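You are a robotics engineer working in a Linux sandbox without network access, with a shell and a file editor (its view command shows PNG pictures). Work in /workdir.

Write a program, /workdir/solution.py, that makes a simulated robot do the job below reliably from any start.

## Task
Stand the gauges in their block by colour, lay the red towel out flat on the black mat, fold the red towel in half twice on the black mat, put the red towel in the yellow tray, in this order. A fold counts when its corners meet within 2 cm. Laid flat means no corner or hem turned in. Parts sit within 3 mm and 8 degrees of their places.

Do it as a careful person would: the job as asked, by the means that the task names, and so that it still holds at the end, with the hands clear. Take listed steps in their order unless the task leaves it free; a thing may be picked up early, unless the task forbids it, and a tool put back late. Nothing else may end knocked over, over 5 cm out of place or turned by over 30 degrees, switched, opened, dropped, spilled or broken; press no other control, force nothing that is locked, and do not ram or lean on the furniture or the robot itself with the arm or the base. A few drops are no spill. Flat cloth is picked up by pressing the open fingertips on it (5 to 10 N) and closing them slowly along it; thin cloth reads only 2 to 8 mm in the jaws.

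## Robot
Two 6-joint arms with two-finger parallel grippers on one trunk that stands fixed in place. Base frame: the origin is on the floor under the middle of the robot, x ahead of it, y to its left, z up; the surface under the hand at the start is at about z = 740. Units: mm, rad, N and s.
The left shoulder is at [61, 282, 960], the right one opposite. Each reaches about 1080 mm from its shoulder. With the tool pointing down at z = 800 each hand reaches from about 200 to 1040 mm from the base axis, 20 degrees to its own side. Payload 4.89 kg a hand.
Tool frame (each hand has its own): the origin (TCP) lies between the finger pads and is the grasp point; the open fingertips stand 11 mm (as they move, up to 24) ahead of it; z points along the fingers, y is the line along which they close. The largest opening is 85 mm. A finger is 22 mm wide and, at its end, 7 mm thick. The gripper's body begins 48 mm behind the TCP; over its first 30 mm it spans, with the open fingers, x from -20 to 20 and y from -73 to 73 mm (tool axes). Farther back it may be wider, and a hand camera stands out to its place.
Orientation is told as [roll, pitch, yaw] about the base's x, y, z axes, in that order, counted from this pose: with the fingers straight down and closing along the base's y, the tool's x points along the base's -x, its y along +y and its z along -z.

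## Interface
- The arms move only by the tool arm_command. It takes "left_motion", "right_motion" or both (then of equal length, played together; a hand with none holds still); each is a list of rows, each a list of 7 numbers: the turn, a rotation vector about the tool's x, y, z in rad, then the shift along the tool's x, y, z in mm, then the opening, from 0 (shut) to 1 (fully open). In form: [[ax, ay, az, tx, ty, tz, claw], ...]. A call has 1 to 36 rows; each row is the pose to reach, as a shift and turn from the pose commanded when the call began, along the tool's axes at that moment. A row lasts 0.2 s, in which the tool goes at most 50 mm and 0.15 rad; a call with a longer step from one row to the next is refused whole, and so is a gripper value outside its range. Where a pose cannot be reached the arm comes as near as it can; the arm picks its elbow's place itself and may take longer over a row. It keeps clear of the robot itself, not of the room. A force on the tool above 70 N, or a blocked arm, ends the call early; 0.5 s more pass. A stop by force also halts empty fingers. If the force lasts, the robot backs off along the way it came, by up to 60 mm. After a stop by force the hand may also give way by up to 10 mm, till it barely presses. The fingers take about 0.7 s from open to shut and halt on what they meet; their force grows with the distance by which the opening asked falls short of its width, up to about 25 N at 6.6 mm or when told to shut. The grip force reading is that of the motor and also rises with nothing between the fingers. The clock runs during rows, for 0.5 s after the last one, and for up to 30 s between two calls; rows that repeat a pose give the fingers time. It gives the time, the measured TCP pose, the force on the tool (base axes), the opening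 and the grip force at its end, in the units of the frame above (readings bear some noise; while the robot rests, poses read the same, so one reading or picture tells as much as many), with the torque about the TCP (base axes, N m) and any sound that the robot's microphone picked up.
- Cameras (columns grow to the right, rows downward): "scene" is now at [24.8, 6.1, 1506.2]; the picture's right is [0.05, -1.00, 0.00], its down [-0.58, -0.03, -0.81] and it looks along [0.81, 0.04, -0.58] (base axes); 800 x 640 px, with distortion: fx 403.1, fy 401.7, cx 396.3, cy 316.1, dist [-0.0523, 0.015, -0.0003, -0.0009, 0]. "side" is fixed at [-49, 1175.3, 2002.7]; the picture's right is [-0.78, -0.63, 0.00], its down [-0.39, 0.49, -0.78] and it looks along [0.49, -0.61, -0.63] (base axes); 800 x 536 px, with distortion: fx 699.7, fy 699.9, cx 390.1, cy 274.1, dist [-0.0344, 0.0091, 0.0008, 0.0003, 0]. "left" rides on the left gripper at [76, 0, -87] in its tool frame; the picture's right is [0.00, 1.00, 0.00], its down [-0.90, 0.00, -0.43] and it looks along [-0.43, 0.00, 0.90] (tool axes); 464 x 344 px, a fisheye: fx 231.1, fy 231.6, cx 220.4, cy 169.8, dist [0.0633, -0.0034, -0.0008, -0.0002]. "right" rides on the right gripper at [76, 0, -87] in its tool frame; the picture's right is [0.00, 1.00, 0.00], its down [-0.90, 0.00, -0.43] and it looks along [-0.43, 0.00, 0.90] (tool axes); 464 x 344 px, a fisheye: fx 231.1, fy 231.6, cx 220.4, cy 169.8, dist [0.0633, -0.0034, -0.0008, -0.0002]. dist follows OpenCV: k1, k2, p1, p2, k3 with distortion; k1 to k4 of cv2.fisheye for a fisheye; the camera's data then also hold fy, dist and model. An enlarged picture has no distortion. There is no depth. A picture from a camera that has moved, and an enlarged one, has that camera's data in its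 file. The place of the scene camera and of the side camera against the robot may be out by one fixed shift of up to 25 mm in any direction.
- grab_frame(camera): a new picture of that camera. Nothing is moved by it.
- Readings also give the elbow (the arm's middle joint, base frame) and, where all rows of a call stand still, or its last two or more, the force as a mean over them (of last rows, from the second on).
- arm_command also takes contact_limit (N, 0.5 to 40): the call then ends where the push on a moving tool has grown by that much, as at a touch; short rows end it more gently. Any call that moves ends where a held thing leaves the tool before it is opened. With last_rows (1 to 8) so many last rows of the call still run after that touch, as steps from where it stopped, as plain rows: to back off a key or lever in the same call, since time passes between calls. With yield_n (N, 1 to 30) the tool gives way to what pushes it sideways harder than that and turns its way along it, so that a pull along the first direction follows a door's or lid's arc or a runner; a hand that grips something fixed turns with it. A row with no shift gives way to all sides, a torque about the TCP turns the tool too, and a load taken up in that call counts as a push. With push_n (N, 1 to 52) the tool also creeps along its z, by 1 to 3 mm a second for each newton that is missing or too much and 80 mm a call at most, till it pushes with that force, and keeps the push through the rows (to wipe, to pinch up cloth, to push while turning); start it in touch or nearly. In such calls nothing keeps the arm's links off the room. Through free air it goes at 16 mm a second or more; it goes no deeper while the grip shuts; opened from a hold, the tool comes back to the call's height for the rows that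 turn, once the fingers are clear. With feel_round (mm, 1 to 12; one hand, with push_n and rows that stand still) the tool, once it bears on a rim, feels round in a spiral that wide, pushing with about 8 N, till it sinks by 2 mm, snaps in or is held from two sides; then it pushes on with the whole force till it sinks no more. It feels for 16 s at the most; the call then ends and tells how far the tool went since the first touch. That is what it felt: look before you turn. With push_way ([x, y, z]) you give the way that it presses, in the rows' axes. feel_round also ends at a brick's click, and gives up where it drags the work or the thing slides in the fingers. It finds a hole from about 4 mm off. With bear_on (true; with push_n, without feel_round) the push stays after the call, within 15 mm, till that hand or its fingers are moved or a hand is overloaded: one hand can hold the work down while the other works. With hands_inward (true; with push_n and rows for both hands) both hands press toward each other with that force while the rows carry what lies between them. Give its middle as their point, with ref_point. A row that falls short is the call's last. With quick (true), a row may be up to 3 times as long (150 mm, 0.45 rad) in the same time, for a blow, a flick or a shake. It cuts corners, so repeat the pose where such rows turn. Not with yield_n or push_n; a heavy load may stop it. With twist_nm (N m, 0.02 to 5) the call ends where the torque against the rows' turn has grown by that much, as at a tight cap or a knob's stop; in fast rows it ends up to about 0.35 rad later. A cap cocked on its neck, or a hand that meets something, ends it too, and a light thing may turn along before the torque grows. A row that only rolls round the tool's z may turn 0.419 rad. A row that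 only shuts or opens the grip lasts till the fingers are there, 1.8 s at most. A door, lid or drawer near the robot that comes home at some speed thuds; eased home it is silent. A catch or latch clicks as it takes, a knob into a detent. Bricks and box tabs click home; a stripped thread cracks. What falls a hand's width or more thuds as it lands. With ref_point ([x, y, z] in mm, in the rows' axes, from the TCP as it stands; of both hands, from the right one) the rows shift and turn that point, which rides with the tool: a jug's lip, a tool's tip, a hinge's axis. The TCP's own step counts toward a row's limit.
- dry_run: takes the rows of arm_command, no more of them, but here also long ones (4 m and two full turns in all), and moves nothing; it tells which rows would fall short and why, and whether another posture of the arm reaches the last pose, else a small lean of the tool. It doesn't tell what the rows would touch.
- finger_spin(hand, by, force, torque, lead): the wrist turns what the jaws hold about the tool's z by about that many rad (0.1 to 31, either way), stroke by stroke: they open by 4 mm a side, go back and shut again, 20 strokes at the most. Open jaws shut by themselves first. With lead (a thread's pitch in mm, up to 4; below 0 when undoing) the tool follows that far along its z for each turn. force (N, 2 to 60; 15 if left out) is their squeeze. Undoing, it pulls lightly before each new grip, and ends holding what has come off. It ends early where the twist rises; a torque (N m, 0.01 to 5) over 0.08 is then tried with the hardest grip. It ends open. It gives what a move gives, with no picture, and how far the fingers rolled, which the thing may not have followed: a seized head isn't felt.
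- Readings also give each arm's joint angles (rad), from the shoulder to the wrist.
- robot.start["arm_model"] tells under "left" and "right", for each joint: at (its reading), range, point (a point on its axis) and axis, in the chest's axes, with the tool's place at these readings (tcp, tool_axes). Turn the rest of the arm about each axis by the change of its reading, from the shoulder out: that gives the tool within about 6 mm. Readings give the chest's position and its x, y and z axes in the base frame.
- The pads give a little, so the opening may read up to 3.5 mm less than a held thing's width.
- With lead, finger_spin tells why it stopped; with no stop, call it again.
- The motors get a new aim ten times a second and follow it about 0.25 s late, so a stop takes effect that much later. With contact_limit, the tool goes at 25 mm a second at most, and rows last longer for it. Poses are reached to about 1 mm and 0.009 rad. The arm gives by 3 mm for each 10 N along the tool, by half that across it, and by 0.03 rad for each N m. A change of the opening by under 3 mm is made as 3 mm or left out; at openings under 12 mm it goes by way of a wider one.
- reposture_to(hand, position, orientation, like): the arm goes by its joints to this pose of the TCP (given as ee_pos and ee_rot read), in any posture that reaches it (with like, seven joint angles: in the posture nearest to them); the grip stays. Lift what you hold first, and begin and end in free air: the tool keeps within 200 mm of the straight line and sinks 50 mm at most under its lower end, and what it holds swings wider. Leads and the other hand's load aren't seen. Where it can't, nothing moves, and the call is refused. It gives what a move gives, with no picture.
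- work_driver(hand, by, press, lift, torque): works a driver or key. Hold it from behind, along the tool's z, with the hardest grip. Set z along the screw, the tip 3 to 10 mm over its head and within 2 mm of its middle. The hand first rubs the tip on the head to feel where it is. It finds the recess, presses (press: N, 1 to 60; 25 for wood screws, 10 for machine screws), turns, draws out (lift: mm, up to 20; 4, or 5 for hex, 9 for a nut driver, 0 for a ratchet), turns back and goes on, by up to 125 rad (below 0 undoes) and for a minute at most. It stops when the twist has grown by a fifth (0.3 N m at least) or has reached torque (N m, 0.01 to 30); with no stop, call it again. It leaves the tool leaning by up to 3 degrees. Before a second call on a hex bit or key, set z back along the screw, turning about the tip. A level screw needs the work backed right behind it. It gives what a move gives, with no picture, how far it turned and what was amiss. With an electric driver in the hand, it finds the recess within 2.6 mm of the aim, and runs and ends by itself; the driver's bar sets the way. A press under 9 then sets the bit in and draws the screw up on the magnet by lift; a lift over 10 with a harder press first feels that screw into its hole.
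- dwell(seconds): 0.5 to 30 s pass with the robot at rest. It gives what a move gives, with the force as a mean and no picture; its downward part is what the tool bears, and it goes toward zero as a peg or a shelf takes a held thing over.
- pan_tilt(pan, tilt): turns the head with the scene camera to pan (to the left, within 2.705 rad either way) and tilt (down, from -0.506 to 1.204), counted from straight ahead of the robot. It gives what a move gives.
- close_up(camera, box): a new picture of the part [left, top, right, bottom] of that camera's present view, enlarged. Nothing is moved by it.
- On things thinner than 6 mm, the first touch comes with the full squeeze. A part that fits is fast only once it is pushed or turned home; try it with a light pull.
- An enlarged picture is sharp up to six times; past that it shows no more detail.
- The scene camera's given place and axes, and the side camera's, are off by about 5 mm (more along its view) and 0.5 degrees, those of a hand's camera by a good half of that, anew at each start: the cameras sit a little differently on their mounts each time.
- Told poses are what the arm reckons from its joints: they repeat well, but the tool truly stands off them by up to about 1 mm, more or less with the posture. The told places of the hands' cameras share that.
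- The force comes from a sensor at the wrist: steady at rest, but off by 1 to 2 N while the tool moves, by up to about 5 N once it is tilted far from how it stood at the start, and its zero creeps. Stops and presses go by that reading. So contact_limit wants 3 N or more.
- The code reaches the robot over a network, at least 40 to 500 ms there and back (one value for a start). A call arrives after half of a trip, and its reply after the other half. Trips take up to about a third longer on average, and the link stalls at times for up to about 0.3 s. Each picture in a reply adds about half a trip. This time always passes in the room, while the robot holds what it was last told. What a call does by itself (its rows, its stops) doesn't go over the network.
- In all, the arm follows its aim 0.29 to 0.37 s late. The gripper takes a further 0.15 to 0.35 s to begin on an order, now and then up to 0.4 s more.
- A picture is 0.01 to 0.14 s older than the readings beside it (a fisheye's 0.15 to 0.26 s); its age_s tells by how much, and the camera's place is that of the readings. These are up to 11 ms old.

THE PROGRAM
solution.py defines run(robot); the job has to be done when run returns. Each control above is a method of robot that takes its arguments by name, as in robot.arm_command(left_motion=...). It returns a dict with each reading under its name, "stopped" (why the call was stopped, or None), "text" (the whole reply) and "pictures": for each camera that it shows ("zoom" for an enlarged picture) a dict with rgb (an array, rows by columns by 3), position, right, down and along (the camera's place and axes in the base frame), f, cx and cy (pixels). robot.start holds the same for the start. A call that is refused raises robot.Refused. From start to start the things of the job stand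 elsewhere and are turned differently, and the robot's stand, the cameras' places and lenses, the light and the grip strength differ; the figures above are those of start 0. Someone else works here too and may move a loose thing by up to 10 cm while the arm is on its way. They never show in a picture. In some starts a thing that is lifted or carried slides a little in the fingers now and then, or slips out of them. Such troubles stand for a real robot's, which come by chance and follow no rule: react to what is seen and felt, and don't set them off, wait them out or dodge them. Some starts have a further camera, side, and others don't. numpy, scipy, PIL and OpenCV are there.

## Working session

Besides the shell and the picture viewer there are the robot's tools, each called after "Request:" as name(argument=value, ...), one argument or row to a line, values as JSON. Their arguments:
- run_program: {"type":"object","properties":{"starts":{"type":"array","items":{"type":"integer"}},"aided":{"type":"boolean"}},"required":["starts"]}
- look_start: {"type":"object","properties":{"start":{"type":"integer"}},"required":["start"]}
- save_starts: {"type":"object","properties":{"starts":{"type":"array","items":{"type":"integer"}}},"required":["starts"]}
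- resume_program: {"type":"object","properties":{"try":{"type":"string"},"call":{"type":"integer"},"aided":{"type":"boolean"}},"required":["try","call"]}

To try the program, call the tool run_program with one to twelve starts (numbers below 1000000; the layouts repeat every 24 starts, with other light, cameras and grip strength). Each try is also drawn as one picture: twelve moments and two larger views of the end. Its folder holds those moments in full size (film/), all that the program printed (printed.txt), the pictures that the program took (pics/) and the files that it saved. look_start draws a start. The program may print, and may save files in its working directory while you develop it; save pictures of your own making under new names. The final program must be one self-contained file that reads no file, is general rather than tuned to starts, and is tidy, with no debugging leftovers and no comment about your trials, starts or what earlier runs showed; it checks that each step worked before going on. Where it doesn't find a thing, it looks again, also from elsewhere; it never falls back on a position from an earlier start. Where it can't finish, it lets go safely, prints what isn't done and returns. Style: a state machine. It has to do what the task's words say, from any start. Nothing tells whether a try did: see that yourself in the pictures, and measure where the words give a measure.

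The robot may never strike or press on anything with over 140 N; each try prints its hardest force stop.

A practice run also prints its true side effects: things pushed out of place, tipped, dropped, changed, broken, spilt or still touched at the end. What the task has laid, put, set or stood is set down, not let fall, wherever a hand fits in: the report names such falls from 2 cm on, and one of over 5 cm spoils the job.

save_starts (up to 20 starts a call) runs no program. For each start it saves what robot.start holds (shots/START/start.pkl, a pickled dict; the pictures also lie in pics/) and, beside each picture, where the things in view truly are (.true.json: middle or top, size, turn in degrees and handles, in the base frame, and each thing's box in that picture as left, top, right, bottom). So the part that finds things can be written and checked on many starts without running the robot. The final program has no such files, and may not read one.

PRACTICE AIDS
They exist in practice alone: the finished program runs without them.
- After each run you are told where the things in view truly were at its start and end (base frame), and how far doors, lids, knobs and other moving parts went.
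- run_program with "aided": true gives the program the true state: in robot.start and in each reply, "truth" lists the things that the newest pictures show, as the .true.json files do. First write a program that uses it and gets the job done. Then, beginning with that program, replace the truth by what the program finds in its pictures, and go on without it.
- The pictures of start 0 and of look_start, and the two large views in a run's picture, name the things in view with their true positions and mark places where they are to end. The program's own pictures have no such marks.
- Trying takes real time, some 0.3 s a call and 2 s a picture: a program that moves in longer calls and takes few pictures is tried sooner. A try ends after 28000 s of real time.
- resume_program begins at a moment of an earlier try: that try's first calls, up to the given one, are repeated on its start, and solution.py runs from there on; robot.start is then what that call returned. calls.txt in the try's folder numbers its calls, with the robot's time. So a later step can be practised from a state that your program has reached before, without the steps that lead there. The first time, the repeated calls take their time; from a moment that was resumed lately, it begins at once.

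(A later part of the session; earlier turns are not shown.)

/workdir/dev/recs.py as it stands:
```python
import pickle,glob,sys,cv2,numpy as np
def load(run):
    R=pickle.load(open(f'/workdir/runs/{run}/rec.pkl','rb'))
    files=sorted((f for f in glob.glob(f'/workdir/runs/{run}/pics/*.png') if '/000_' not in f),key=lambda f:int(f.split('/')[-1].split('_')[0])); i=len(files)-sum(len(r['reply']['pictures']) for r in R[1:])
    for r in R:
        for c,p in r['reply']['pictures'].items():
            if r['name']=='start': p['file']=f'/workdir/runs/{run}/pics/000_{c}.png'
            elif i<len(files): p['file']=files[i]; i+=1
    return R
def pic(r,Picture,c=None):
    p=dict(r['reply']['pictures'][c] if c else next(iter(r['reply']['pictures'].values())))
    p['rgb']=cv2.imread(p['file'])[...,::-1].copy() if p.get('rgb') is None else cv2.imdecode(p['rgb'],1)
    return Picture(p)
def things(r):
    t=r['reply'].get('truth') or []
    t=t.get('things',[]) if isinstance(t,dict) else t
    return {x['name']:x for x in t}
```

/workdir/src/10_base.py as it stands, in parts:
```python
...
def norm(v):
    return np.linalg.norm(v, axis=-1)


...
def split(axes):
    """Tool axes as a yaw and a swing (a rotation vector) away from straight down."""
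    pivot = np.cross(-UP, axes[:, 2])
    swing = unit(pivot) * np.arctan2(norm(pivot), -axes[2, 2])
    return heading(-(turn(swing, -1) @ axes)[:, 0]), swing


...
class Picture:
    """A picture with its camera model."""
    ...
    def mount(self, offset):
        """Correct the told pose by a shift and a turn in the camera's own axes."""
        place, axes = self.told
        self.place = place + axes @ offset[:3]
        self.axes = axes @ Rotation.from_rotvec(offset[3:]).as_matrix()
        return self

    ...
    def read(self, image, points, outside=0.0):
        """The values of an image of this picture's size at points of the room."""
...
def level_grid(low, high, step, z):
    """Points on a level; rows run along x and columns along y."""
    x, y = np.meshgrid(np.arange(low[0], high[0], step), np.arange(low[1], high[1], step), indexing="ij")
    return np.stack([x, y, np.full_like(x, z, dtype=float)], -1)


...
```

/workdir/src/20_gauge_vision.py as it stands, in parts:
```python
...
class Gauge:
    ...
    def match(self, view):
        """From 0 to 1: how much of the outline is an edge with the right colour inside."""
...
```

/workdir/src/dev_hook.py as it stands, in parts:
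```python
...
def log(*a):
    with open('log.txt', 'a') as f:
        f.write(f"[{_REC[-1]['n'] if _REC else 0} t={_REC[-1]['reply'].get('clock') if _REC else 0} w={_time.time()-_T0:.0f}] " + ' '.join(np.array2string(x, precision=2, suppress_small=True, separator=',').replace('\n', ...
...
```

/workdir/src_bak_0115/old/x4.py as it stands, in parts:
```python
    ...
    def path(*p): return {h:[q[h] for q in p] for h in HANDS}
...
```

```bash
cd /workdir; cat > dev/f3.py <<'E'
"""layer offsets in the packet's frame (ahead,left,up): T,2,3 against B"""
import sys,re,glob,numpy as np
sys.path[:0]=['/workdir','/workdir/dev']
import recs
def R2(a): return np.array([[np.cos(a),-np.sin(a),0],[np.sin(a),np.cos(a),0],[0,0,1]])
for run in sys.argv[1:]:
  for f in sorted(glob.glob(f'/workdir/runs/{run}_start*/log.txt')):
    ids=None; R=None; name=f.split('/')[-2]; flat=None
    for l in open(f):
        m=re.match(r'\[(\d+) [^\]]*\] (outline|once|laid|withdrawn|regrip|at rim|in tray|twice)\b.*\| (\[\[.*\]\])',l)
        if not m: continue
        c=np.array(eval(m[3]),float); k=m[2]
        if k=='outline':
            if float(l.split()[-1])>0.95: flat=c
            continue
        if k=='once':
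            o=np.argsort(-flat[:,1]); L=sorted(o[:2],key=lambda i:flat[i,0]); Rr=sorted(o[2:],key=lambda i:flat[i,0])  # near = top of fold 1
            ids=[Rr[1],Rr[0],L[0],L[1]]; A=R2(-0.42)
            print(name[-2:],m[1],'flat z',(flat[ids,2]-743).astype(int),'once L(3-B)',((c[ids[2]]-c[ids[3]])@A).round().astype(int),'R(2-T)',((c[ids[1]]-c[ids[0]])@A).round().astype(int)); continue
        if k in('laid','twice'): continue
        R=R or recs.load(name); n=int(m[1]); rep=R[n]['reply']
        extra=''
        if k!='withdrawn':
            tip=np.array(rep['right_ee_pos']); ax=__import__('scipy.spatial.transform',fromlist=['x']).Rotation.from_euler('xyz',rep['right_ee_rot']).as_matrix()@np.diag([-1,1,-1.])
            tip=tip+ax[:,2]*24; d=tip-c.mean(0); h=np.arctan2(d[1],d[0]); A=R2(h+np.pi/4); extra='head %.0f len %.0f w %.1f lean %.2f'%(np.degrees(h),np.hypot(*d[:2]),rep['right_grip_width'],np.arccos(-ax[2,2]))
        d=(c[ids[:3]]-c[ids[3]])@A
        print('     %-9s'%k,' '.join('%3d,%3d,%2d |'%tuple(x.round()) for x in d),'up-low %3d,%3d'%tuple(((d[0]+d[1]-d[2])/2)[:2].round()),'e%2d'%np.linalg.norm(c[:,None]-c,axis=2).max(),extra)
E
python3 dev/f3.py 045
```

```text
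72 295 flat z [ 0  0  0 10] once L(3-B) [-5 -8  0] R(2-T) [-6 -2  0]
     withdrawn   0,  1, 8 |  -5,  2, 5 |  -4, -8, 0 | up-low  -1,  6 e12 
     regrip     -3,-12, 7 |  -2,  2, 4 |  -3, -7, 1 | up-low  -1, -1 e14 head -66 len 203 w 2.7 lean 0.00
     at rim      0,-16, 5 |   2,  0, 3 |  -1, -8, 1 | up-low   2, -4 e16 head -65 len 193 w 2.7 lean 0.00
72 391 flat z [ 0 12  0  0] once L(3-B) [-2  0  0] R(2-T) [-5  4 14]
     withdrawn  -8,  5,13 | -11,  2, 4 |  -2, -3, 1 | up-low  -8,  5 e16 
     regrip     -8, -3, 8 |  -9,  3, 1 |  -2, -2, 1 | up-low  -7,  1 e11 head -65 len 203 w 3.9 lean 0.00
     at rim     -5, -5, 8 |  -5,  0, 3 |  -2, -3, 1 | up-low  -4, -1 e11 head -67 len 191 w 3.9 lean 0.00
72 485 flat z [0 0 4 0] once L(3-B) [-11  -6   4] R(2-T) [-3 -3  1]
     withdrawn  -9, -3, 3 | -10, -1, 1 | -11, -8, 0 | up-low  -4,  2 e13 
72 962 flat z [8 0 0 0] once L(3-B) [-17   9  -4] R(2-T) [-2  1  2]
     withdrawn -18, 16,16 | -22, 12,13 | -18,  8,-2 | up-low -11, 10 e28 
     regrip    -17,  8,14 | -17, 14,13 | -17, 10,-2 | up-low  -8,  6 e25 head -64 len 196 w 6.0 lean 0.00
     at rim    -11,  5,11 | -10, 11,10 | -16,  9,-1 | up-low  -2,  4 e18 head -67 len 189 w 6.0 lean 0.00
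73 248 flat z [10  5 12  0] once L(3-B) [-3 -7  8] R(2-T) [-10  -4  16]
     withdrawn  11,  4,20 |  -1,  8, 5 |  -1, -7,10 | up-low   6, 10 e23 
     regrip     14,  4,19 |   3, 13, 4 |   0, -6,10 | up-low   9, 12 e24 head -62 len 194 w 2.5 lean 0.01
     at rim     19,  4,16 |  11, 17, 2 |   2, -7,10 | up-low  14, 14 e26 head -52 len 183 w 2.5 lean 0.04
     in tray    19,  8,14 |  13, 26, 1 |   2, -5, 8 | up-low  15, 19 e33 head -47 len 186 w 2.5 lean 0.80
74 231 flat z [8 0 1 0] once L(3-B) [-3  0  2] R(2-T) [-13   4   3]
     withdrawn   6, 10,11 |  -1,  7, 4 |  -1, -3, 1 | up-low   3, 10 e18 
     regrip      5,  2,10 |   1,  4, 4 |   0, -2, 2 | up-low   3,  4 e11 head -63 len 203 w 6.8 lean 0.00
     at rim      9,  2, 8 |   5,  5, 4 |   2, -2, 2 | up-low   6,  4 e12 head -62 len 196 w 6.8 lean 0.00
     in tray     7, -4,10 |   7,  4, 4 |   2, -1, 2 | up-low   6,  1 e12 head -33 len 201 w 6.5 lean 0.80
75 245 flat z [1 0 0 9] once L(3-B) [-2  4  2] R(2-T) [-3  7  2]
     withdrawn   2, 13,11 |  -1,  4, 9 |  -1,  3, 2 | up-low   1,  7 e17 
     regrip      6, 14, 9 |   4,  5, 7 |   1,  3, 1 | up-low   4,  8 e17 head -63 len 195 w 3.2 lean 0.00
     at rim      6, 15, 8 |   4,  7, 6 |   1,  4, 1 | up-low   5,  9 e18 head -65 len 185 w 3.2 lean 0.00
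     in tray     8, 18, 8 |   8, 15, 6 |   1,  4, 1 | up-low   8, 15 e21 head -29 len 186 w 2.9 lean 0.80
76 239 flat z [0 6 0 0] once L(3-B) [-10   1  -1] R(2-T) [-9  3  6]
     withdrawn -10, 11, 7 | -17, -1, 1 | -10, -2, 1 | up-low  -9,  6 e17 
     regrip     -5, 11, 6 | -12,  0, 1 |  -5, -3, 1 | up-low  -6,  7 e14 head -65 len 193 w 3.6 lean 0.00
     at rim     -3, 16, 2 |  -8,  6, 0 |  -5, -3, 1 | up-low  -3, 12 e18 head -55 len 183 w 3.6 lean 0.00
     in tray    -1, 23, 7 |  -1, 24, 0 |  -1, -1, 1 | up-low  -1, 24 e25 head -49 len 192 w 3.6 lean 0.80
77 368 flat z [ 0  3 11  0] once L(3-B) [-10 -17   8] R(2-T) [ 10 -11  -4]
     withdrawn  -4, -5,-1 |   5,  2, 0 |  -8,-16, 8 | up-low   5,  7 e24 
     regrip      2, -7, 2 |  13,  0, 2 |  -3,-17, 9 | up-low   9,  5 e23 head -62 len 185 w 2.7 lean 0.01
     at rim      5, -7, 1 |  17, -5, 1 |  -4,-17, 7 | up-low  13,  3 e25 head -56 len 174 w 2.7 lean 0.00
     in tray     7, -7, 3 |  18, -5, 2 |  -3,-15, 9 | up-low  14,  1 e23 head -57 len 177 w 2.7 lean 0.80
78 377 flat z [0 0 6 2] once L(3-B) [-7 -2  5] R(2-T) [-2 -1  2]
     withdrawn  -8,  2, 0 | -10, -3, 3 |  -6, -3, 1 | up-low  -6,  1 e10 
     regrip     -2,  2, 1 |  -4, -4, 3 |  -4, -4, 1 | up-low  -1,  0 e 6 head -64 len 190 w 2.9 lean 0.00
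     at rim      2,  1, 1 |   0, -5, 3 |  -2, -5, 1 | up-low   2,  0 e 7 head -56 len 184 w 2.9 lean 0.00
     in tray     0,  0, 2 |   3, -5, 2 |  -1, -4, 1 | up-low   2,  0 e 5 head -52 len 183 w 2.9 lean 0.80
79 277 flat z [6 0 0 0] once L(3-B) [-56   9  -2] R(2-T) [-12 -11  -9]
79 365 flat z [ 0  5  0 18] once L(3-B) [-2 -2  1] R(2-T) [-7  5  7]
     withdrawn  -7,  7, 1 | -10,  0, 1 |  -1, -5, 1 | up-low  -8,  6 e13 
79 648 flat z [5 0 5 0] once L(3-B) [-7  3  3] R(2-T) [-10   8  -6]
     withdrawn   2, 18,13 |  -6,  6,15 |  -3,  2, 4 | up-low  -1, 11 e22 
     regrip      2, 20, 6 |  -6,  8, 6 |  -2,  2, 2 | up-low  -1, 13 e20 head -64 len 193 w 4.3 lean 0.00
     at rim     -1, 29, 4 |  -8, 16, 3 |  -1,  2, 3 | up-low  -4, 22 e29 head -55 len 184 w 4.3 lean 0.04
     in tray    -4, 33, 5 |  -5, 32, 4 |   0,  3, 2 | up-low  -4, 31 e33 head -41 len 196 w 4.1 lean 0.80
80 218 flat z [2 0 0 1] once L(3-B) [-4 -2  2] R(2-T) [-5  2  4]
     withdrawn  -6,  8, 8 | -10,  2, 3 |  -3, -3, 1 | up-low  -6,  7 e13 
     regrip     -4,  6, 8 |  -7,  3, 4 |  -1, -4, 2 | up-low  -5,  6 e11 head -65 len 205 w 6.3 lean 0.01
     at rim     -4,  5, 7 |  -7,  1, 4 |  -1, -3, 2 | up-low  -5,  5 e 9 head -50 len 192 w 6.3 lean 0.08
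     in tray    -6, -1, 7 |  -5,  2, 4 |   0, -2, 2 | up-low  -5,  1 e 9 head -59 len 206 w 5.9 lean 0.60
81 244 flat z [1 0 0 0] once L(3-B) [-6 -4  0] R(2-T) [-5  1 -3]
     withdrawn  -5,  7, 8 | -10,  4,11 |  -6, -5, 2 | up-low  -5,  8 e15 
81 433 flat z [13  8  1  7] once L(3-B) [-16 -23   3] R(2-T) [  4 -21  22]
81 578 flat z [0 4 2 0] once L(3-B) [-1  5  2] R(2-T) [-13   7   2]
     withdrawn   7, 12, 3 |  -3,  3, 4 |  -2,  4, 2 | up-low   3,  6 e13 
     regrip      9, 10, 2 |  -1,  2, 2 |   1,  2, 1 | up-low   3,  5 e13 head -61 len 190 w 3.2 lean 0.00
     at rim      8,  9, 1 |   1,  1, 2 |   2,  3, 1 | up-low   3,  4 e12 head -58 len 176 w 3.2 lean 0.01
81 1039 flat z [13  3 10  5] once L(3-B) [-4 -6 14] R(2-T) [-22  -7  11]
     withdrawn  23,  2,16 |  -3,  2,17 |  -3, -5,11 | up-low  12,  4 e28 
     regrip     29, -1,15 |   3,  2,14 |   1, -5,11 | up-low  15,  3 e32 head -64 len 191 w 3.5 lean 0.00
     at rim     32,  1,14 |   6,  1, 8 |   2, -9,10 | up-low  18,  5 e35 head -52 len 186 w 3.2 lean 0.00
     in tray    31, -1,13 |   7, -5, 9 |   2,-10,12 | up-low  18,  2 e33 head -55 len 191 w 3.2 lean 0.48
82 199 flat z [ 5  0  0 12] once L(3-B) [-1 16  0] R(2-T) [-28  27 -34]
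82 292 flat z [0 0 0 0] once L(3-B) [-3 -7 -2] R(2-T) [-1  1  1]
     withdrawn  -5,  7, 4 |  -8,  4, 2 |  -2, -8, 0 | up-low  -6,  9 e15 
     regrip     -4,  8, 4 |  -6,  5, 2 |  -1, -7, 0 | up-low  -5, 10 e15 head -65 len 199 w 9.2 lean 0.01
     at rim     -2,  7, 3 |  -5,  4, 2 |   0, -7, 1 | up-low  -3,  9 e14 head -54 len 188 w 9.2 lean 0.01
     in tray    -1, 11, 3 |  -1, 11, 1 |   0, -4, 1 | up-low  -1, 13 e15 head -50 len 198 w 4.5 lean 0.68
93 239 flat z [0 0 0 0] once L(3-B) [-5 -7  0] R(2-T) [-2 -5  0]
     withdrawn -12,  1, 5 | -16,  2, 3 |  -5, -7, 0 | up-low -11,  5 e16 
     regrip    -12,-13, 7 | -12,  1, 6 |  -4, -6, 0 | up-low -10, -3 e18 head -64 len 199 w 3.2 lean 0.00
     at rim     -8,-16, 6 |  -9,  0, 4 |  -2, -6, 1 | up-low  -8, -5 e18 head -58 len 185 w 3.2 lean 0.00
     in tray   -15,-22, 5 | -12, -3, 6 |  -3, -6, 1 | up-low -12,-10 e27 head -59 len 198 w 2.8 lean 0.52
```

```bash
cd /workdir; cat > dev/pg.py <<'E'
"""closed corner with finger footprints"""
import sys,glob,re,numpy as np,cv2; sys.path[:0]=['/workdir','/workdir/dev']
import recs, solution as S
from scipy.spatial.transform import Rotation
tiles=[]
for run in sys.argv[1:]:
  for f in sorted(glob.glob(f'/workdir/runs/{run}_start*/log.txt')):
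    name=f.split('/')[-2]; R=None
    for l in open(f):
        m=re.match(r'\[(\d+) [^\]]*\] (twice|regrip)',l)
        if not m: continue
        R=R or recs.load(name); n=int(m[1])
        if m[2]=='twice': nz=n; continue
        z=dict(R[nz]['reply']['pictures']['zoom']); z['rgb']=cv2.imread(z['file'])[:,:,::-1]; v=S.Picture(z)
        seat=[x for x in open(f) if '] block ' in x]
        if seat: v.mount(np.array(eval(seat[0].split('seat')[1].rsplit(']',1)[0]+']'))/[1,1,1,57,57,57])
        rep=R[n-2]['reply']; ax=Rotation.from_euler('xyz',rep['right_ee_rot']).as_matrix()@S.TOOL_DOWN; p=np.array(rep['right_ee_pos']); w=rep['right_grip_width']
        g=S.level_grid(p[:2]-(75,55),p[:2]+(55,75),0.5,745); im=np.clip(v.read(v.rgb,g)[::-1,::-1,::-1]*1.5,0,255).astype(np.uint8).copy()
        for s in (1,-1):
            P=p+np.array([(x,s*y,0) for x,y in((-11,w/2),(11,w/2),(11,w/2+7),(-11,w/2+7))])@ax.T
            q=((P-g[-1,-1])/-0.5)[:,1::-1]; cv2.polylines(im,[q.astype(np.int32)],True,(0,255,0),1)
        cv2.putText(im,f"{name[-2:]}:{n} w{R[n]['reply']['right_grip_width']} z{R[n-1]['reply']['right_ee_pos'][2]+24-742-48+24:.1f}",(2,14),0,0.5,(0,255,255),1); tiles.append(im)
tiles+=[np.zeros_like(tiles[0])]*(-len(tiles)%6)
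cv2.imwrite('/workdir/dev/v.png',np.vstack([np.hstack(tiles[i:i+6]) for i in range(0,len(tiles),6)]))
E
python3 dev/pg.py 044 045; grep -h "regrip" runs/04[23]_start*/log.txt | cut -c1-50 | awk '{printf "%s ", $5}'
```

```text
2.90 3.30 3.60 4.00 3.10 3.20 2.80 3.10 4.00 3.70 2.40 
```

View /workdir/dev/v.png

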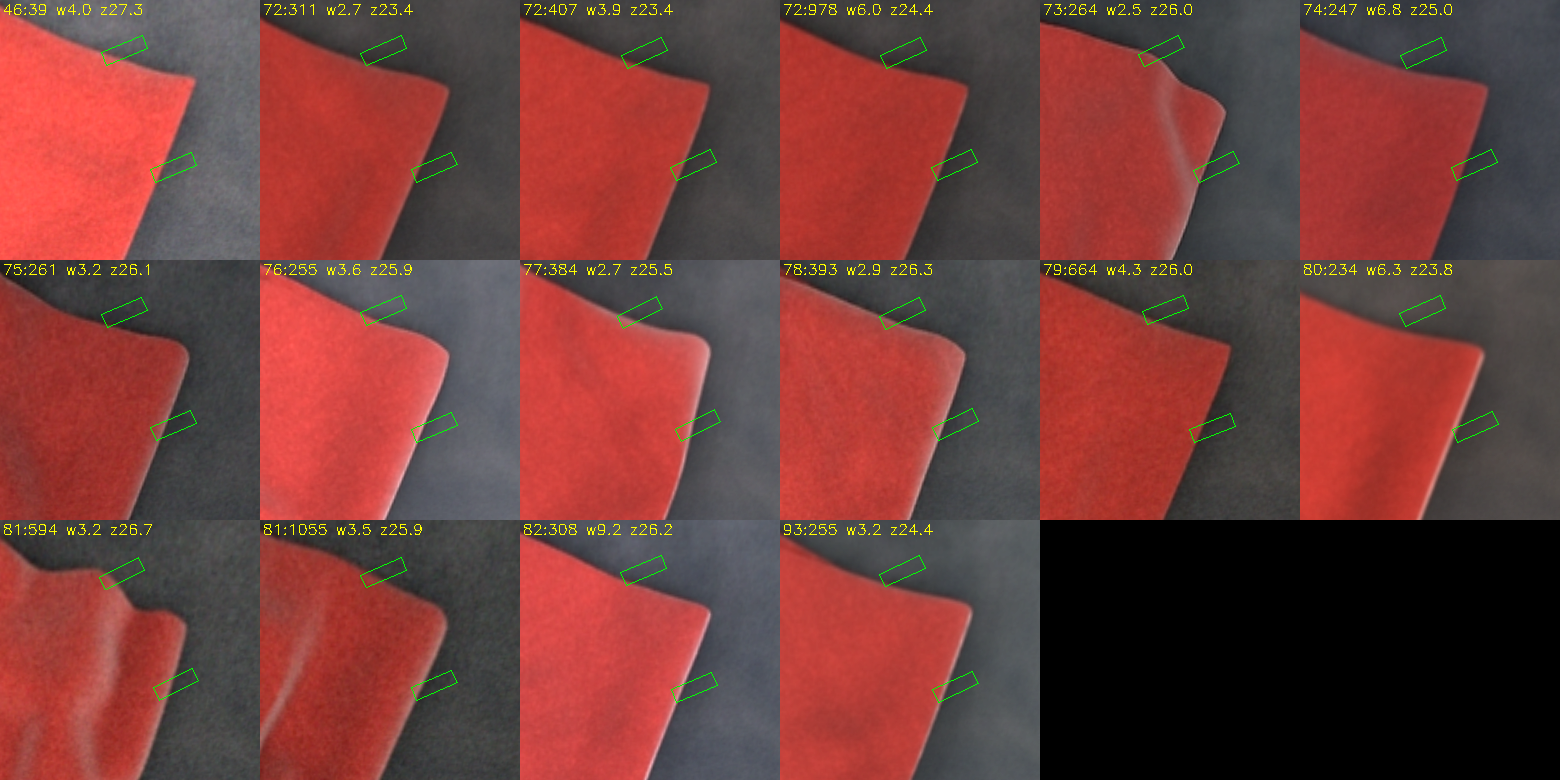

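```bash
cd /workdir; cat > dev/f4.py <<'E'
"""fold-1 pinch asymmetry against the later layer offsets"""
import sys,re,glob,numpy as np
def R2(a): return np.array([[np.cos(a),-np.sin(a),0],[np.sin(a),np.cos(a),0],[0,0,1]])
for run in sys.argv[1:]:
  for f in sorted(glob.glob(f'/workdir/runs/{run}_start*/log.txt')):
    name=f.split('/')[-2]; st=False
    for l in open(f):
        if 'STATE' in l: st='fold_once' in l
        m=re.match(r'\[(\d+) [^\]]*\] (outline|pinched|halves)\b.*\| (\[\[.*\]\])',l)
        if not m: continue
        c=np.array(eval(m[3]),float)
        if m[2]=='outline' and not st: flat=c
        if not st: continue
        o=np.argsort(-flat[:,1]); L=sorted(o[:2],key=lambda i:flat[i,0]); Rr=sorted(o[2:],key=lambda i:flat[i,0])
        if m[2]=='pinched':
            tips=[np.array(eval(x)) for x in re.findall(r'array\((\[.*?\])\)',l)]; ws=re.findall(r'\]\), ([\d.]+)\)',l)
            a=flat[L[1]]+flat[Rr[1]]-flat[L[0]]-flat[Rr[0]]; a/=np.linalg.norm(a)
            s=f"{name[:3]}:{name[-2:]} {m[1]:>4} w {ws}"
            for t,p in zip(tips,(L,Rr)):
                s+=' | off %4.1f moved n %3.0f f %3.0f asym %3.0f'%((t-flat[p].mean(0))@a,(c[p[0]]-flat[p[0]])@a,-(c[p[1]]-flat[p[1]])@a,2*(t-c[p].mean(0))@a)
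        if m[2]=='halves':
            A=R2(-0.42 if int(run)>=44 else 0)
            print(s,'| top longer L %3.0f R %3.0f  side L %3.0f R %3.0f'%(-((c[L[0]]-c[L[1]])@A)[0],-((c[Rr[0]]-c[Rr[1]])@A)[0],((c[L[0]]-c[L[1]])@A)[1],((c[Rr[0]]-c[Rr[1]])@A)[1]))
E
python3 dev/f4.py 038 043 045 | sed -e "s/'//g"
```

```text
038:25  101 w [2.4, 2.4] | off  1.0 moved n  19 f  19 asym   2 | off  3.0 moved n  20 f  20 asym   6 | top longer L   7 R   3  side L  -8 R  -2
038:27   76 w [2.3, 2.3] | off -0.6 moved n  21 f  16 asym  -6 | off  0.7 moved n  22 f  17 asym  -4 | top longer L   8 R   6  side L  -3 R   2
038:27  140 w [2.3, 2.3] | off  1.3 moved n  20 f  20 asym   3 | off  0.2 moved n  17 f  20 asym   3 | top longer L   6 R   6  side L  -7 R  -1
038:30   94 w [2.4, 2.4] | off  0.1 moved n  19 f  21 asym   2 | off -3.4 moved n  23 f  20 asym -10 | top longer L   6 R   5  side L  -2 R   2
038:32   74 w [2.3, 2.3] | off  1.2 moved n  19 f  20 asym   3 | off -1.7 moved n  21 f  18 asym  -6 | top longer L   7 R   5  side L  -3 R   1
038:35  115 w [2.4, 2.4] | off  3.0 moved n  20 f  20 asym   6 | off  0.9 moved n  19 f  19 asym   2 | top longer L   9 R   6  side L   0 R  -1
038:38  113 w [2.4, 2.4] | off -3.1 moved n  18 f  18 asym  -7 | off  1.1 moved n  21 f  16 asym  -3 | top longer L   3 R   8  side L -11 R  -2
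038:38  232 w [2.4, 2.4] | off  2.2 moved n  16 f  18 asym   6 | off -1.1 moved n  22 f  15 asym  -9 | top longer L   5 R  14  side L   9 R   8
038:40   65 w [2.3, 2.3] | off  0.5 moved n  21 f  16 asym  -4 | off  0.1 moved n  19 f  21 asym   2 | top longer L  -7 R   6  side L   0 R   7
038:40  185 w [2.3, 2.3] | off -3.0 moved n  17 f  19 asym  -4 | off  1.3 moved n  21 f  17 asym  -1 | top longer L   3 R   5  side L  -2 R  -1
038:41  111 w [2.4, 2.4] | off  4.2 moved n  21 f  33 asym  20 | off  1.4 moved n  20 f  19 asym   2 | top longer L  10 R   6  side L  -3 R  -1
038:42  155 w [2.3, 2.3] | off  9.6 moved n  15 f  31 asym  35 | off -1.5 moved n  19 f  21 asym  -1 | top longer L  41 R   2  side L -14 R -13
038:46   77 w [2.3, 2.3] | off -0.0 moved n  17 f  17 asym   0 | off  2.1 moved n  19 f  19 asym   4 | top longer L   6 R   6  side L  -3 R   0
043:60  220 w [2.3, 2.3] | off -1.3 moved n  18 f  17 asym  -3 | off  0.9 moved n  19 f  40 asym  23 | top longer L   3 R  16  side L   6 R   9
043:61  261 w [2.4, 2.4] | off  0.9 moved n  19 f  18 asym   0 | off  0.1 moved n  20 f  17 asym  -3 | top longer L   6 R   6  side L  -3 R   3
043:61  569 w [2.4, 2.4] | off  3.0 moved n  14 f  17 asym   8 | off  1.8 moved n  19 f  19 asym   4 | top longer L   7 R  13  side L  10 R  11
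043:62  312 w [2.4, 2.4] | off  1.7 moved n  20 f  16 asym  -1 | off -1.2 moved n  23 f  18 asym  -7 | top longer L  14 R   4  side L  -1 R -11
043:63  253 w [2.5, 2.5] | off  2.6 moved n  19 f  20 asym   6 | off  0.8 moved n  19 f  19 asym   1 | top longer L   6 R   4  side L   6 R   4
043:64  363 w [3.2, 2.6] | off  0.2 moved n  20 f  19 asym   0 | off -2.3 moved n  17 f  17 asym  -5 | top longer L   5 R  -0  side L  -7 R   0
043:65  220 w [2.4, 2.4] | off  0.9 moved n  20 f  19 asym   1 | off  1.3 moved n  21 f  18 asym  -0 | top longer L   4 R   7  side L  -2 R   3
043:67  209 w [2.3, 2.3] | off -0.0 moved n  18 f  18 asym  -0 | off -0.6 moved n  23 f  18 asym  -6 | top longer L   4 R   7  side L  -3 R   1
043:67  325 w [2.3, 2.3] | off  0.1 moved n  17 f  19 asym   2 | off  0.2 moved n  22 f  19 asym  -2 | top longer L   5 R   5  side L   0 R   1
043:68  201 w [2.4, 2.4] | off -1.5 moved n  17 f  19 asym  -1 | off  0.7 moved n  21 f  17 asym  -2 | top longer L   5 R   6  side L  -2 R   2
043:68  442 w [2.4, 2.4] | off -2.7 moved n  21 f  16 asym -10 | off  1.8 moved n  19 f  21 asym   6 | top longer L   4 R   5  side L  -9 R  -4
043:70  238 w [2.5, 2.5] | off -1.1 moved n  21 f  17 asym  -6 | off  2.0 moved n  18 f  20 asym   6 | top longer L   5 R   7  side L  -3 R   5
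043:71  305 w [2.4, 2.4] | off  0.5 moved n  20 f  18 asym  -1 | off  6.1 moved n  19 f  19 asym  12 | top longer L   6 R   2  side L  -8 R  -3
045:72  289 w [2.4, 2.4] | off  2.1 moved n  19 f  19 asym   4 | off  1.2 moved n  20 f  20 asym   2 | top longer L   5 R   6  side L  -8 R  -2
045:72  385 w [2.4, 2.4] | off -0.4 moved n  19 f  19 asym  -1 | off -1.0 moved n  18 f  17 asym  -3 | top longer L   2 R   5  side L   0 R   4
045:72  479 w [2.4, 2.4] | off  0.8 moved n  18 f  20 asym   4 | off  0.0 moved n  19 f  20 asym   1 | top longer L  11 R   3  side L  -6 R  -3
045:72  956 w [2.4, 2.4] | off  0.1 moved n  20 f  16 asym  -4 | off  1.7 moved n  19 f  20 asym   4 | top longer L  16 R   2  side L   9 R   1
045:73  242 w [2.5, 2.5] | off  0.2 moved n  19 f  19 asym   0 | off  2.2 moved n  21 f  19 asym   2 | top longer L   3 R  10  side L  -7 R  -4
045:74  225 w [2.5, 2.5] | off  0.1 moved n  18 f  21 asym   3 | off  0.1 moved n  22 f  17 asym  -5 | top longer L   3 R  13  side L  -0 R   4
045:75  239 w [2.3, 2.3] | off  4.8 moved n  20 f  19 asym   9 | off -0.0 moved n  18 f  20 asym   2 | top longer L   2 R   3  side L   4 R   7
045:76  233 w [2.4, 2.7] | off  0.7 moved n  18 f  17 asym   0 | off  0.3 moved n  18 f  21 asym   3 | top longer L  10 R   9  side L   1 R   3
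045:77  362 w [2.4, 2.4] | off -2.9 moved n  19 f  18 asym  -6 | off -0.0 moved n  35 f  25 asym -10 | top longer L  10 R -10  side L -17 R -11
045:78  371 w [2.5, 2.5] | off  0.3 moved n  19 f  20 asym   2 | off -0.4 moved n  23 f  16 asym  -8 | top longer L   7 R   2  side L  -2 R  -1
045:79  271 w [2.4, 2.8] | off  3.4 moved n  11 f  29 asym  25 | off  2.3 moved n  19 f  31 asym  16 | top longer L  56 R  13  side L   9 R -11
045:79  359 w [2.4, 2.4] | off  5.2 moved n  20 f  18 asym   8 | off  1.8 moved n  20 f  19 asym   3 | top longer L   2 R   7  side L  -2 R   5
045:79  642 w [2.4, 2.4] | off  4.1 moved n  21 f  20 asym   7 | off  2.4 moved n  20 f  35 asym  20 | top longer L   7 R  10  side L   3 R   8
045:80  212 w [2.8, 2.8] | off -0.4 moved n  23 f  18 asym  -6 | off  0.5 moved n  21 f  16 asym  -4 | top longer L   3 R   5  side L  -1 R   2
045:81  238 w [2.4, 2.4] | off -1.1 moved n  18 f  17 asym  -3 | off -0.3 moved n  15 f  20 asym   4 | top longer L   6 R   5  side L  -4 R   1
045:81  427 w [2.4, 3.2] | off -0.7 moved n  19 f  20 asym  -1 | off -0.5 moved n  31 f  18 asym -14 | top longer L  17 R  -4  side L -22 R -21
045:81  572 w [2.4, 2.4] | off -1.5 moved n  15 f  20 asym   2 | off -0.8 moved n  23 f  18 asym  -6 | top longer L   1 R  13  side L   5 R   7
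045:81 1033 w [2.4, 2.4] | off  1.9 moved n  20 f  18 asym   2 | off  5.1 moved n  19 f  17 asym   8 | top longer L   4 R  22  side L  -6 R  -7
045:82  193 w [2.5, 2.5] | off  1.0 moved n  20 f  21 asym   3 | off  0.8 moved n   3 f  32 asym  32 | top longer L   2 R  27  side L  16 R  27
045:82  286 w [2.5, 2.5] | off -0.7 moved n  20 f  19 asym  -2 | off  1.6 moved n  16 f  12 asym  -1 | top longer L   3 R   1  side L  -7 R   1
045:93  233 w [2.4, 2.4] | off -0.1 moved n  20 f  16 asym  -4 | off  1.6 moved n  19 f  22 asym   6 | top longer L   5 R   2  side L  -7 R  -5
```

```bash
cd /workdir && wc -l src/*.py && cat dev/build.sh dev/ed.py && cat src/60_job.py src/main.py src/dev_hook.py
```

```text
   423 src/10_base.py
   286 src/20_gauge_vision.py
   408 src/30_gauge_work.py
   183 src/40_towel_vision.py
   186 src/50_towel_work.py
   430 src/55_towel_work.py
   177 src/60_job.py
    48 src/dev_hook.py
    10 src/main.py
    16 src/y1.py
    25 src/z1.py
    10 src/z2.py
    18 src/z3.py
    46 src/z4.py
    10 src/z5.py
     9 src/z6.py
    35 src/zlib.py
  2320 total
#!/bin/bash
# usage: build.sh main-file(s)
cd /workdir; cat src/[1-6]*.py "$@" src/dev_hook.py > solution.py; python3 -m py_compile solution.py && echo built
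def sub(f,a,b):
    f=F.get(f,f); s=open(f).read(); assert s.count(a)>=1,(f,a); open(f,'w').write(s.replace(a,b,1))
def cut(f,a,b,new):
    f=F.get(f,f); s=open(f).read(); i=s.index(a); j=s.index(b,i) if b else len(s); open(f,'w').write(s[:i]+new+s[j:])
F=dict(B='src/10_base.py',GV='src/20_gauge_vision.py',G='src/30_gauge_work.py',V='src/40_towel_vision.py',H='src/50_towel_work.py',W='src/55_towel_work.py',J='src/60_job.py')


# ---------------------------------------------------------------- the job

class Job:
    """A state machine: each state is a method that does one step, checks it and returns the next state."""

    STEPS = ("the gauges are not all standing in their block", "the towel has not been laid out flat",
             "the towel is not folded twice", "the towel is not in the tray")

    def __init__(self, robot):
        self.rig = Rig(robot)
        self.gauges, self.towel = GaugeWork(self.rig), TowelWork(self.rig)
        self.outline, self.done, self.body, self.hem_tries = None, 0, 1, 0
        # For each state: how often it may be entered, and where to go on if it meets something unexpected.
        self.states = {
            self.find_places: (3, self.find_places),
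            self.survey_gauges: (25, self.survey_gauges),
            self.move_gauge: (50, self.survey_gauges),
            self.check_gauges: (5, self.survey_gauges),
            self.find_towel: (40, self.find_towel),
            self.judge_towel: (150, self.find_towel),
            self.open_towel: (22, self.find_towel),
            self.lay_towel: (22, self.find_towel),
            self.smooth_towel: (70, self.find_towel),
            self.turn_out_corners: (40, self.find_towel),
            self.fold_once: (7, self.find_towel),
            self.fold_again: (6, self.find_towel),
            self.judge_packet: (12, self.find_towel),
            self.find_packet: (8, self.find_packet),
            self.stow_towel: (8, self.find_packet),
            self.check_tray: (6, self.find_packet)}

    def run(self, state=None):
        state, visits = state or self.find_places, dict.fromkeys(self.states, 0)
        while state is not None:
            limit, fallback = self.states[state]
            visits[state] += 1
            if visits[state] > limit:
                raise Failed(f"the step {state.__name__} keeps going wrong")
            log('STATE', state.__name__)
            try:
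                state = state()
            except (Retry, ValueError, self.rig.robot.Refused) as trouble:
                log('RETRY', trouble, '' if isinstance(trouble, Retry) else _tb.format_exc())
                self.let_go()
                state = fallback

    def let_go(self):
        """Lower whatever the hands may hold until it rests, open them and lift them clear."""
        rig = self.rig
        rig.aim = {hand: rig.measured(hand) for hand in HANDS}
        shut = [hand for hand in HANDS if rig.opening[hand] == 0]
        high = [hand for hand in shut if rig.aim[hand][0][2] > 820]
        if high:
            shift = AHEAD * max(0.0, 730 - min(rig.aim[hand][0][0] for hand in high))
            rig.move({hand: [(rig.aim[hand][0] + shift, None, None),
                             (vec((rig.aim[hand][0] + shift)[:2], min(rig.aim[hand][0][2], 880)), None, None)]
                      for hand in high}, step=30)
        if shut:
            rig.move({hand: [(vec(rig.aim[hand][0][:2], TABLE + 42 - 30 * (rig.width(hand) > 13)), None, None)]
                      for hand in shut}, step=5, contact_limit=4)
            rig.move({hand: [(None, None, min(FULL_OPEN, rig.width(hand) + 36))] for hand in shut}, settle=6)
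        low = [hand for hand in HANDS if rig.aim[hand][0][2] < 850]
        if low:
            backs = {hand: rig.aim[hand][0] - rig.aim[hand][1][:, 2] * 45 for hand in low}
            rig.move({hand: [(back, None, None), (vec(back[:2], 890), None, None)] for hand, back in backs.items()},
                     step=20)

    # -- the gauges

    def find_places(self):
        rig, towel = self.rig, self.towel
        towel.park(*HANDS)
        rig.call("pan_tilt", pan=0.0, tilt=0.72)
        scene = rig.look("scene")
        rig.balance("scene", scene, (620, -500), (1050, 550))
        rig.balance("right", rig.views["right"], (600, -700), (1050, 700))
        self.gauges.find_block(scene)
        towel.find_mat()
        towel.park(*HANDS)
        towel.find_tray()
        towel.obstacles["block"] = self.gauges.block
        return self.survey_gauges

    def survey_gauges(self):
        self.gauges.survey()
        return self.move_gauge

    def move_gauge(self):
        gauge = self.gauges.choose()
        if gauge is None:
            return self.check_gauges
        self.gauges.handle(gauge)
        return self.move_gauge

    def check_gauges(self):
        if not self.gauges.check_block():
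            return self.survey_gauges
        self.towel.obstacles.update(self.gauges.gauges)
        if self.gauges.stand:
            self.towel.obstacles["stand"] = self.gauges.stand
        self.done = 1
        return self.find_towel

    # -- the towel

    def find_towel(self):
        self.done = 1
        self.outline = self.towel.find_towel()
        return self.judge_towel

    def judge_towel(self):
        quad = Quad(self.outline)
        flat = self.towel.is_flat(quad)
        if self.towel.blunt_corners(quad):
            return self.turn_out_corners
        if flat and self.towel.is_placed(quad):
            self.done, self.hem_tries = 2, 0
            return self.fold_once
        return self.smooth_towel if self.towel.can_smooth(quad) else self.open_towel

    def open_towel(self):
        dog_eared = self.towel.touched.max() > 1
        hem = self.hem_tries < 3 and not dog_eared and self.towel.best_hem(self.outline)
        if hem:
            self.body, self.hem_tries = hem[1], self.hem_tries + 1
            self.towel.take_hem(*hem)
        else:
            self.towel.open_up(self.outline)
            self.body, self.hem_tries = 1, 0
        return self.lay_towel

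    def lay_towel(self):
        self.outline = self.towel.lay_out(self.body)
        return self.judge_towel

    def smooth_towel(self):
        self.outline = self.towel.smooth(Quad(self.outline))
        return self.judge_towel

    def turn_out_corners(self):
        self.outline = self.towel.turn_out(Quad(self.outline))
        return self.judge_towel

    def fold_once(self):
        self.outline = self.towel.fold_once(Quad(self.outline))
        if not self.towel.is_folded_once(self.outline):
            raise Retry("the halves do not lie evenly")
        return self.fold_again

    def fold_again(self):
        self.outline = self.towel.fold_again(self.outline)
        return self.judge_packet

    def judge_packet(self):
        if not self.towel.is_folded_twice(Quad(self.outline)):
            return self.judge_towel
        self.done = 3
        return self.stow_towel

    def find_packet(self):
        self.towel.park(*HANDS)
        self.towel.find_tray()
        self.outline = self.towel.find_towel()
        return self.check_tray if self.towel.tray.spread(self.outline.middle) < TRAY_HALF else self.judge_packet

    def stow_towel(self):
        self.outline = self.towel.stow(Quad(self.outline))
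        return self.check_tray

    def check_tray(self):
        if not self.towel.is_stowed(self.outline):
            return self.find_towel
        self.towel.park(*HANDS)
        self.done = 4
        return None


def run(robot):
    job = Job(robot)
    try:
        job.run()
    except Failed as trouble:
        job.let_go()
        job.towel.park(*HANDS)
        print(f"Stopped, since {trouble}. Not done: {'; '.join(Job.STEPS[job.done:])}.")


# ---- development only
import time as _time, pickle as _pickle, traceback as _tb, os as _os
_REC = []
_T0 = _time.time()
def log(*a):
    with open('log.txt', 'a') as f:
        f.write(f"[{_REC[-1]['n'] if _REC else 0} t={_REC[-1]['reply'].get('clock') if _REC else 0} w={_time.time()-_T0:.0f}] " + ' '.join(np.array2string(x, precision=2, suppress_small=True, separator=',').replace('\n', '') if isinstance(x, np.ndarray) else (f'{x:.2f}' if isinstance(x, float) else str(x)) for x in a) + '\n')
def truth(rig, name=None):
    for r in reversed(_REC):
        t = r['reply'].get('truth') or []
        t = t.get('things', []) if isinstance(t, dict) else t
        for x in t:
            if x['name'] == name: return x
class _Spy:
    def __init__(s, robot):
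        s._r = robot; s.start = robot.start; s.Refused = robot.Refused; s._keep('start', {}, robot.start)
    def _keep(s, name, args, reply):
        r = {k: v for k, v in reply.items() if k != 'pictures'}
        r['pictures'] = {c: {k: (cv2.imencode('.png', v)[1] if k == 'rgb' and _KEEP else None if k == 'rgb' else v) for k, v in p.items()} for c, p in reply.get('pictures', {}).items()}
        _REC.append(dict(n=len(_REC), name=name, args=args, reply=r, wall=_time.time() - _T0))
    def __getattr__(s, name):
        def f(**a):
            r = getattr(s._r, name)(**a); s._keep(name, a, r); return r
        return f
_KEEP = False
_run = run
def run(robot):
    try:
        _run(_Spy(robot))
    except Exception:
        log(_tb.format_exc()); print(_tb.format_exc()[-600:])
    finally:
        _pickle.dump(_REC, open('rec.pkl', 'wb'))
def describe(rig, g, colour=None):
    t = truth(rig, (colour or (g.colour if g else '')) + ' pin gauge')
    out = [] if g is None else [g.centre, 'tilt', float(np.degrees(g.tilt)), 'head', float(np.degrees(heading(g.axis))), 'score', float(g.score)]
    if t: out += ['| true', (g.centre - g.axis * 10 - t['centre']) if g else np.array(t['centre']), t['tilt']]
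    return out or [None]
def tnote():
    t = truth(None, 'red towel')
    return f"| {np.array(t['own_corners']).astype(int).tolist()} {t['lies_open']}".replace(', ', ',') if t else ''
def terr(n):
    t = truth(None, 'red towel')
    if not t: return ''
    c = np.array(t['own_corners'], float); d = norm(c[:, None] - c[None])
    return f"ERR{n}={d.max() if n == 2 else min(max(d[0,1],d[2,3]),max(d[0,3],d[1,2])):.0f}"
```

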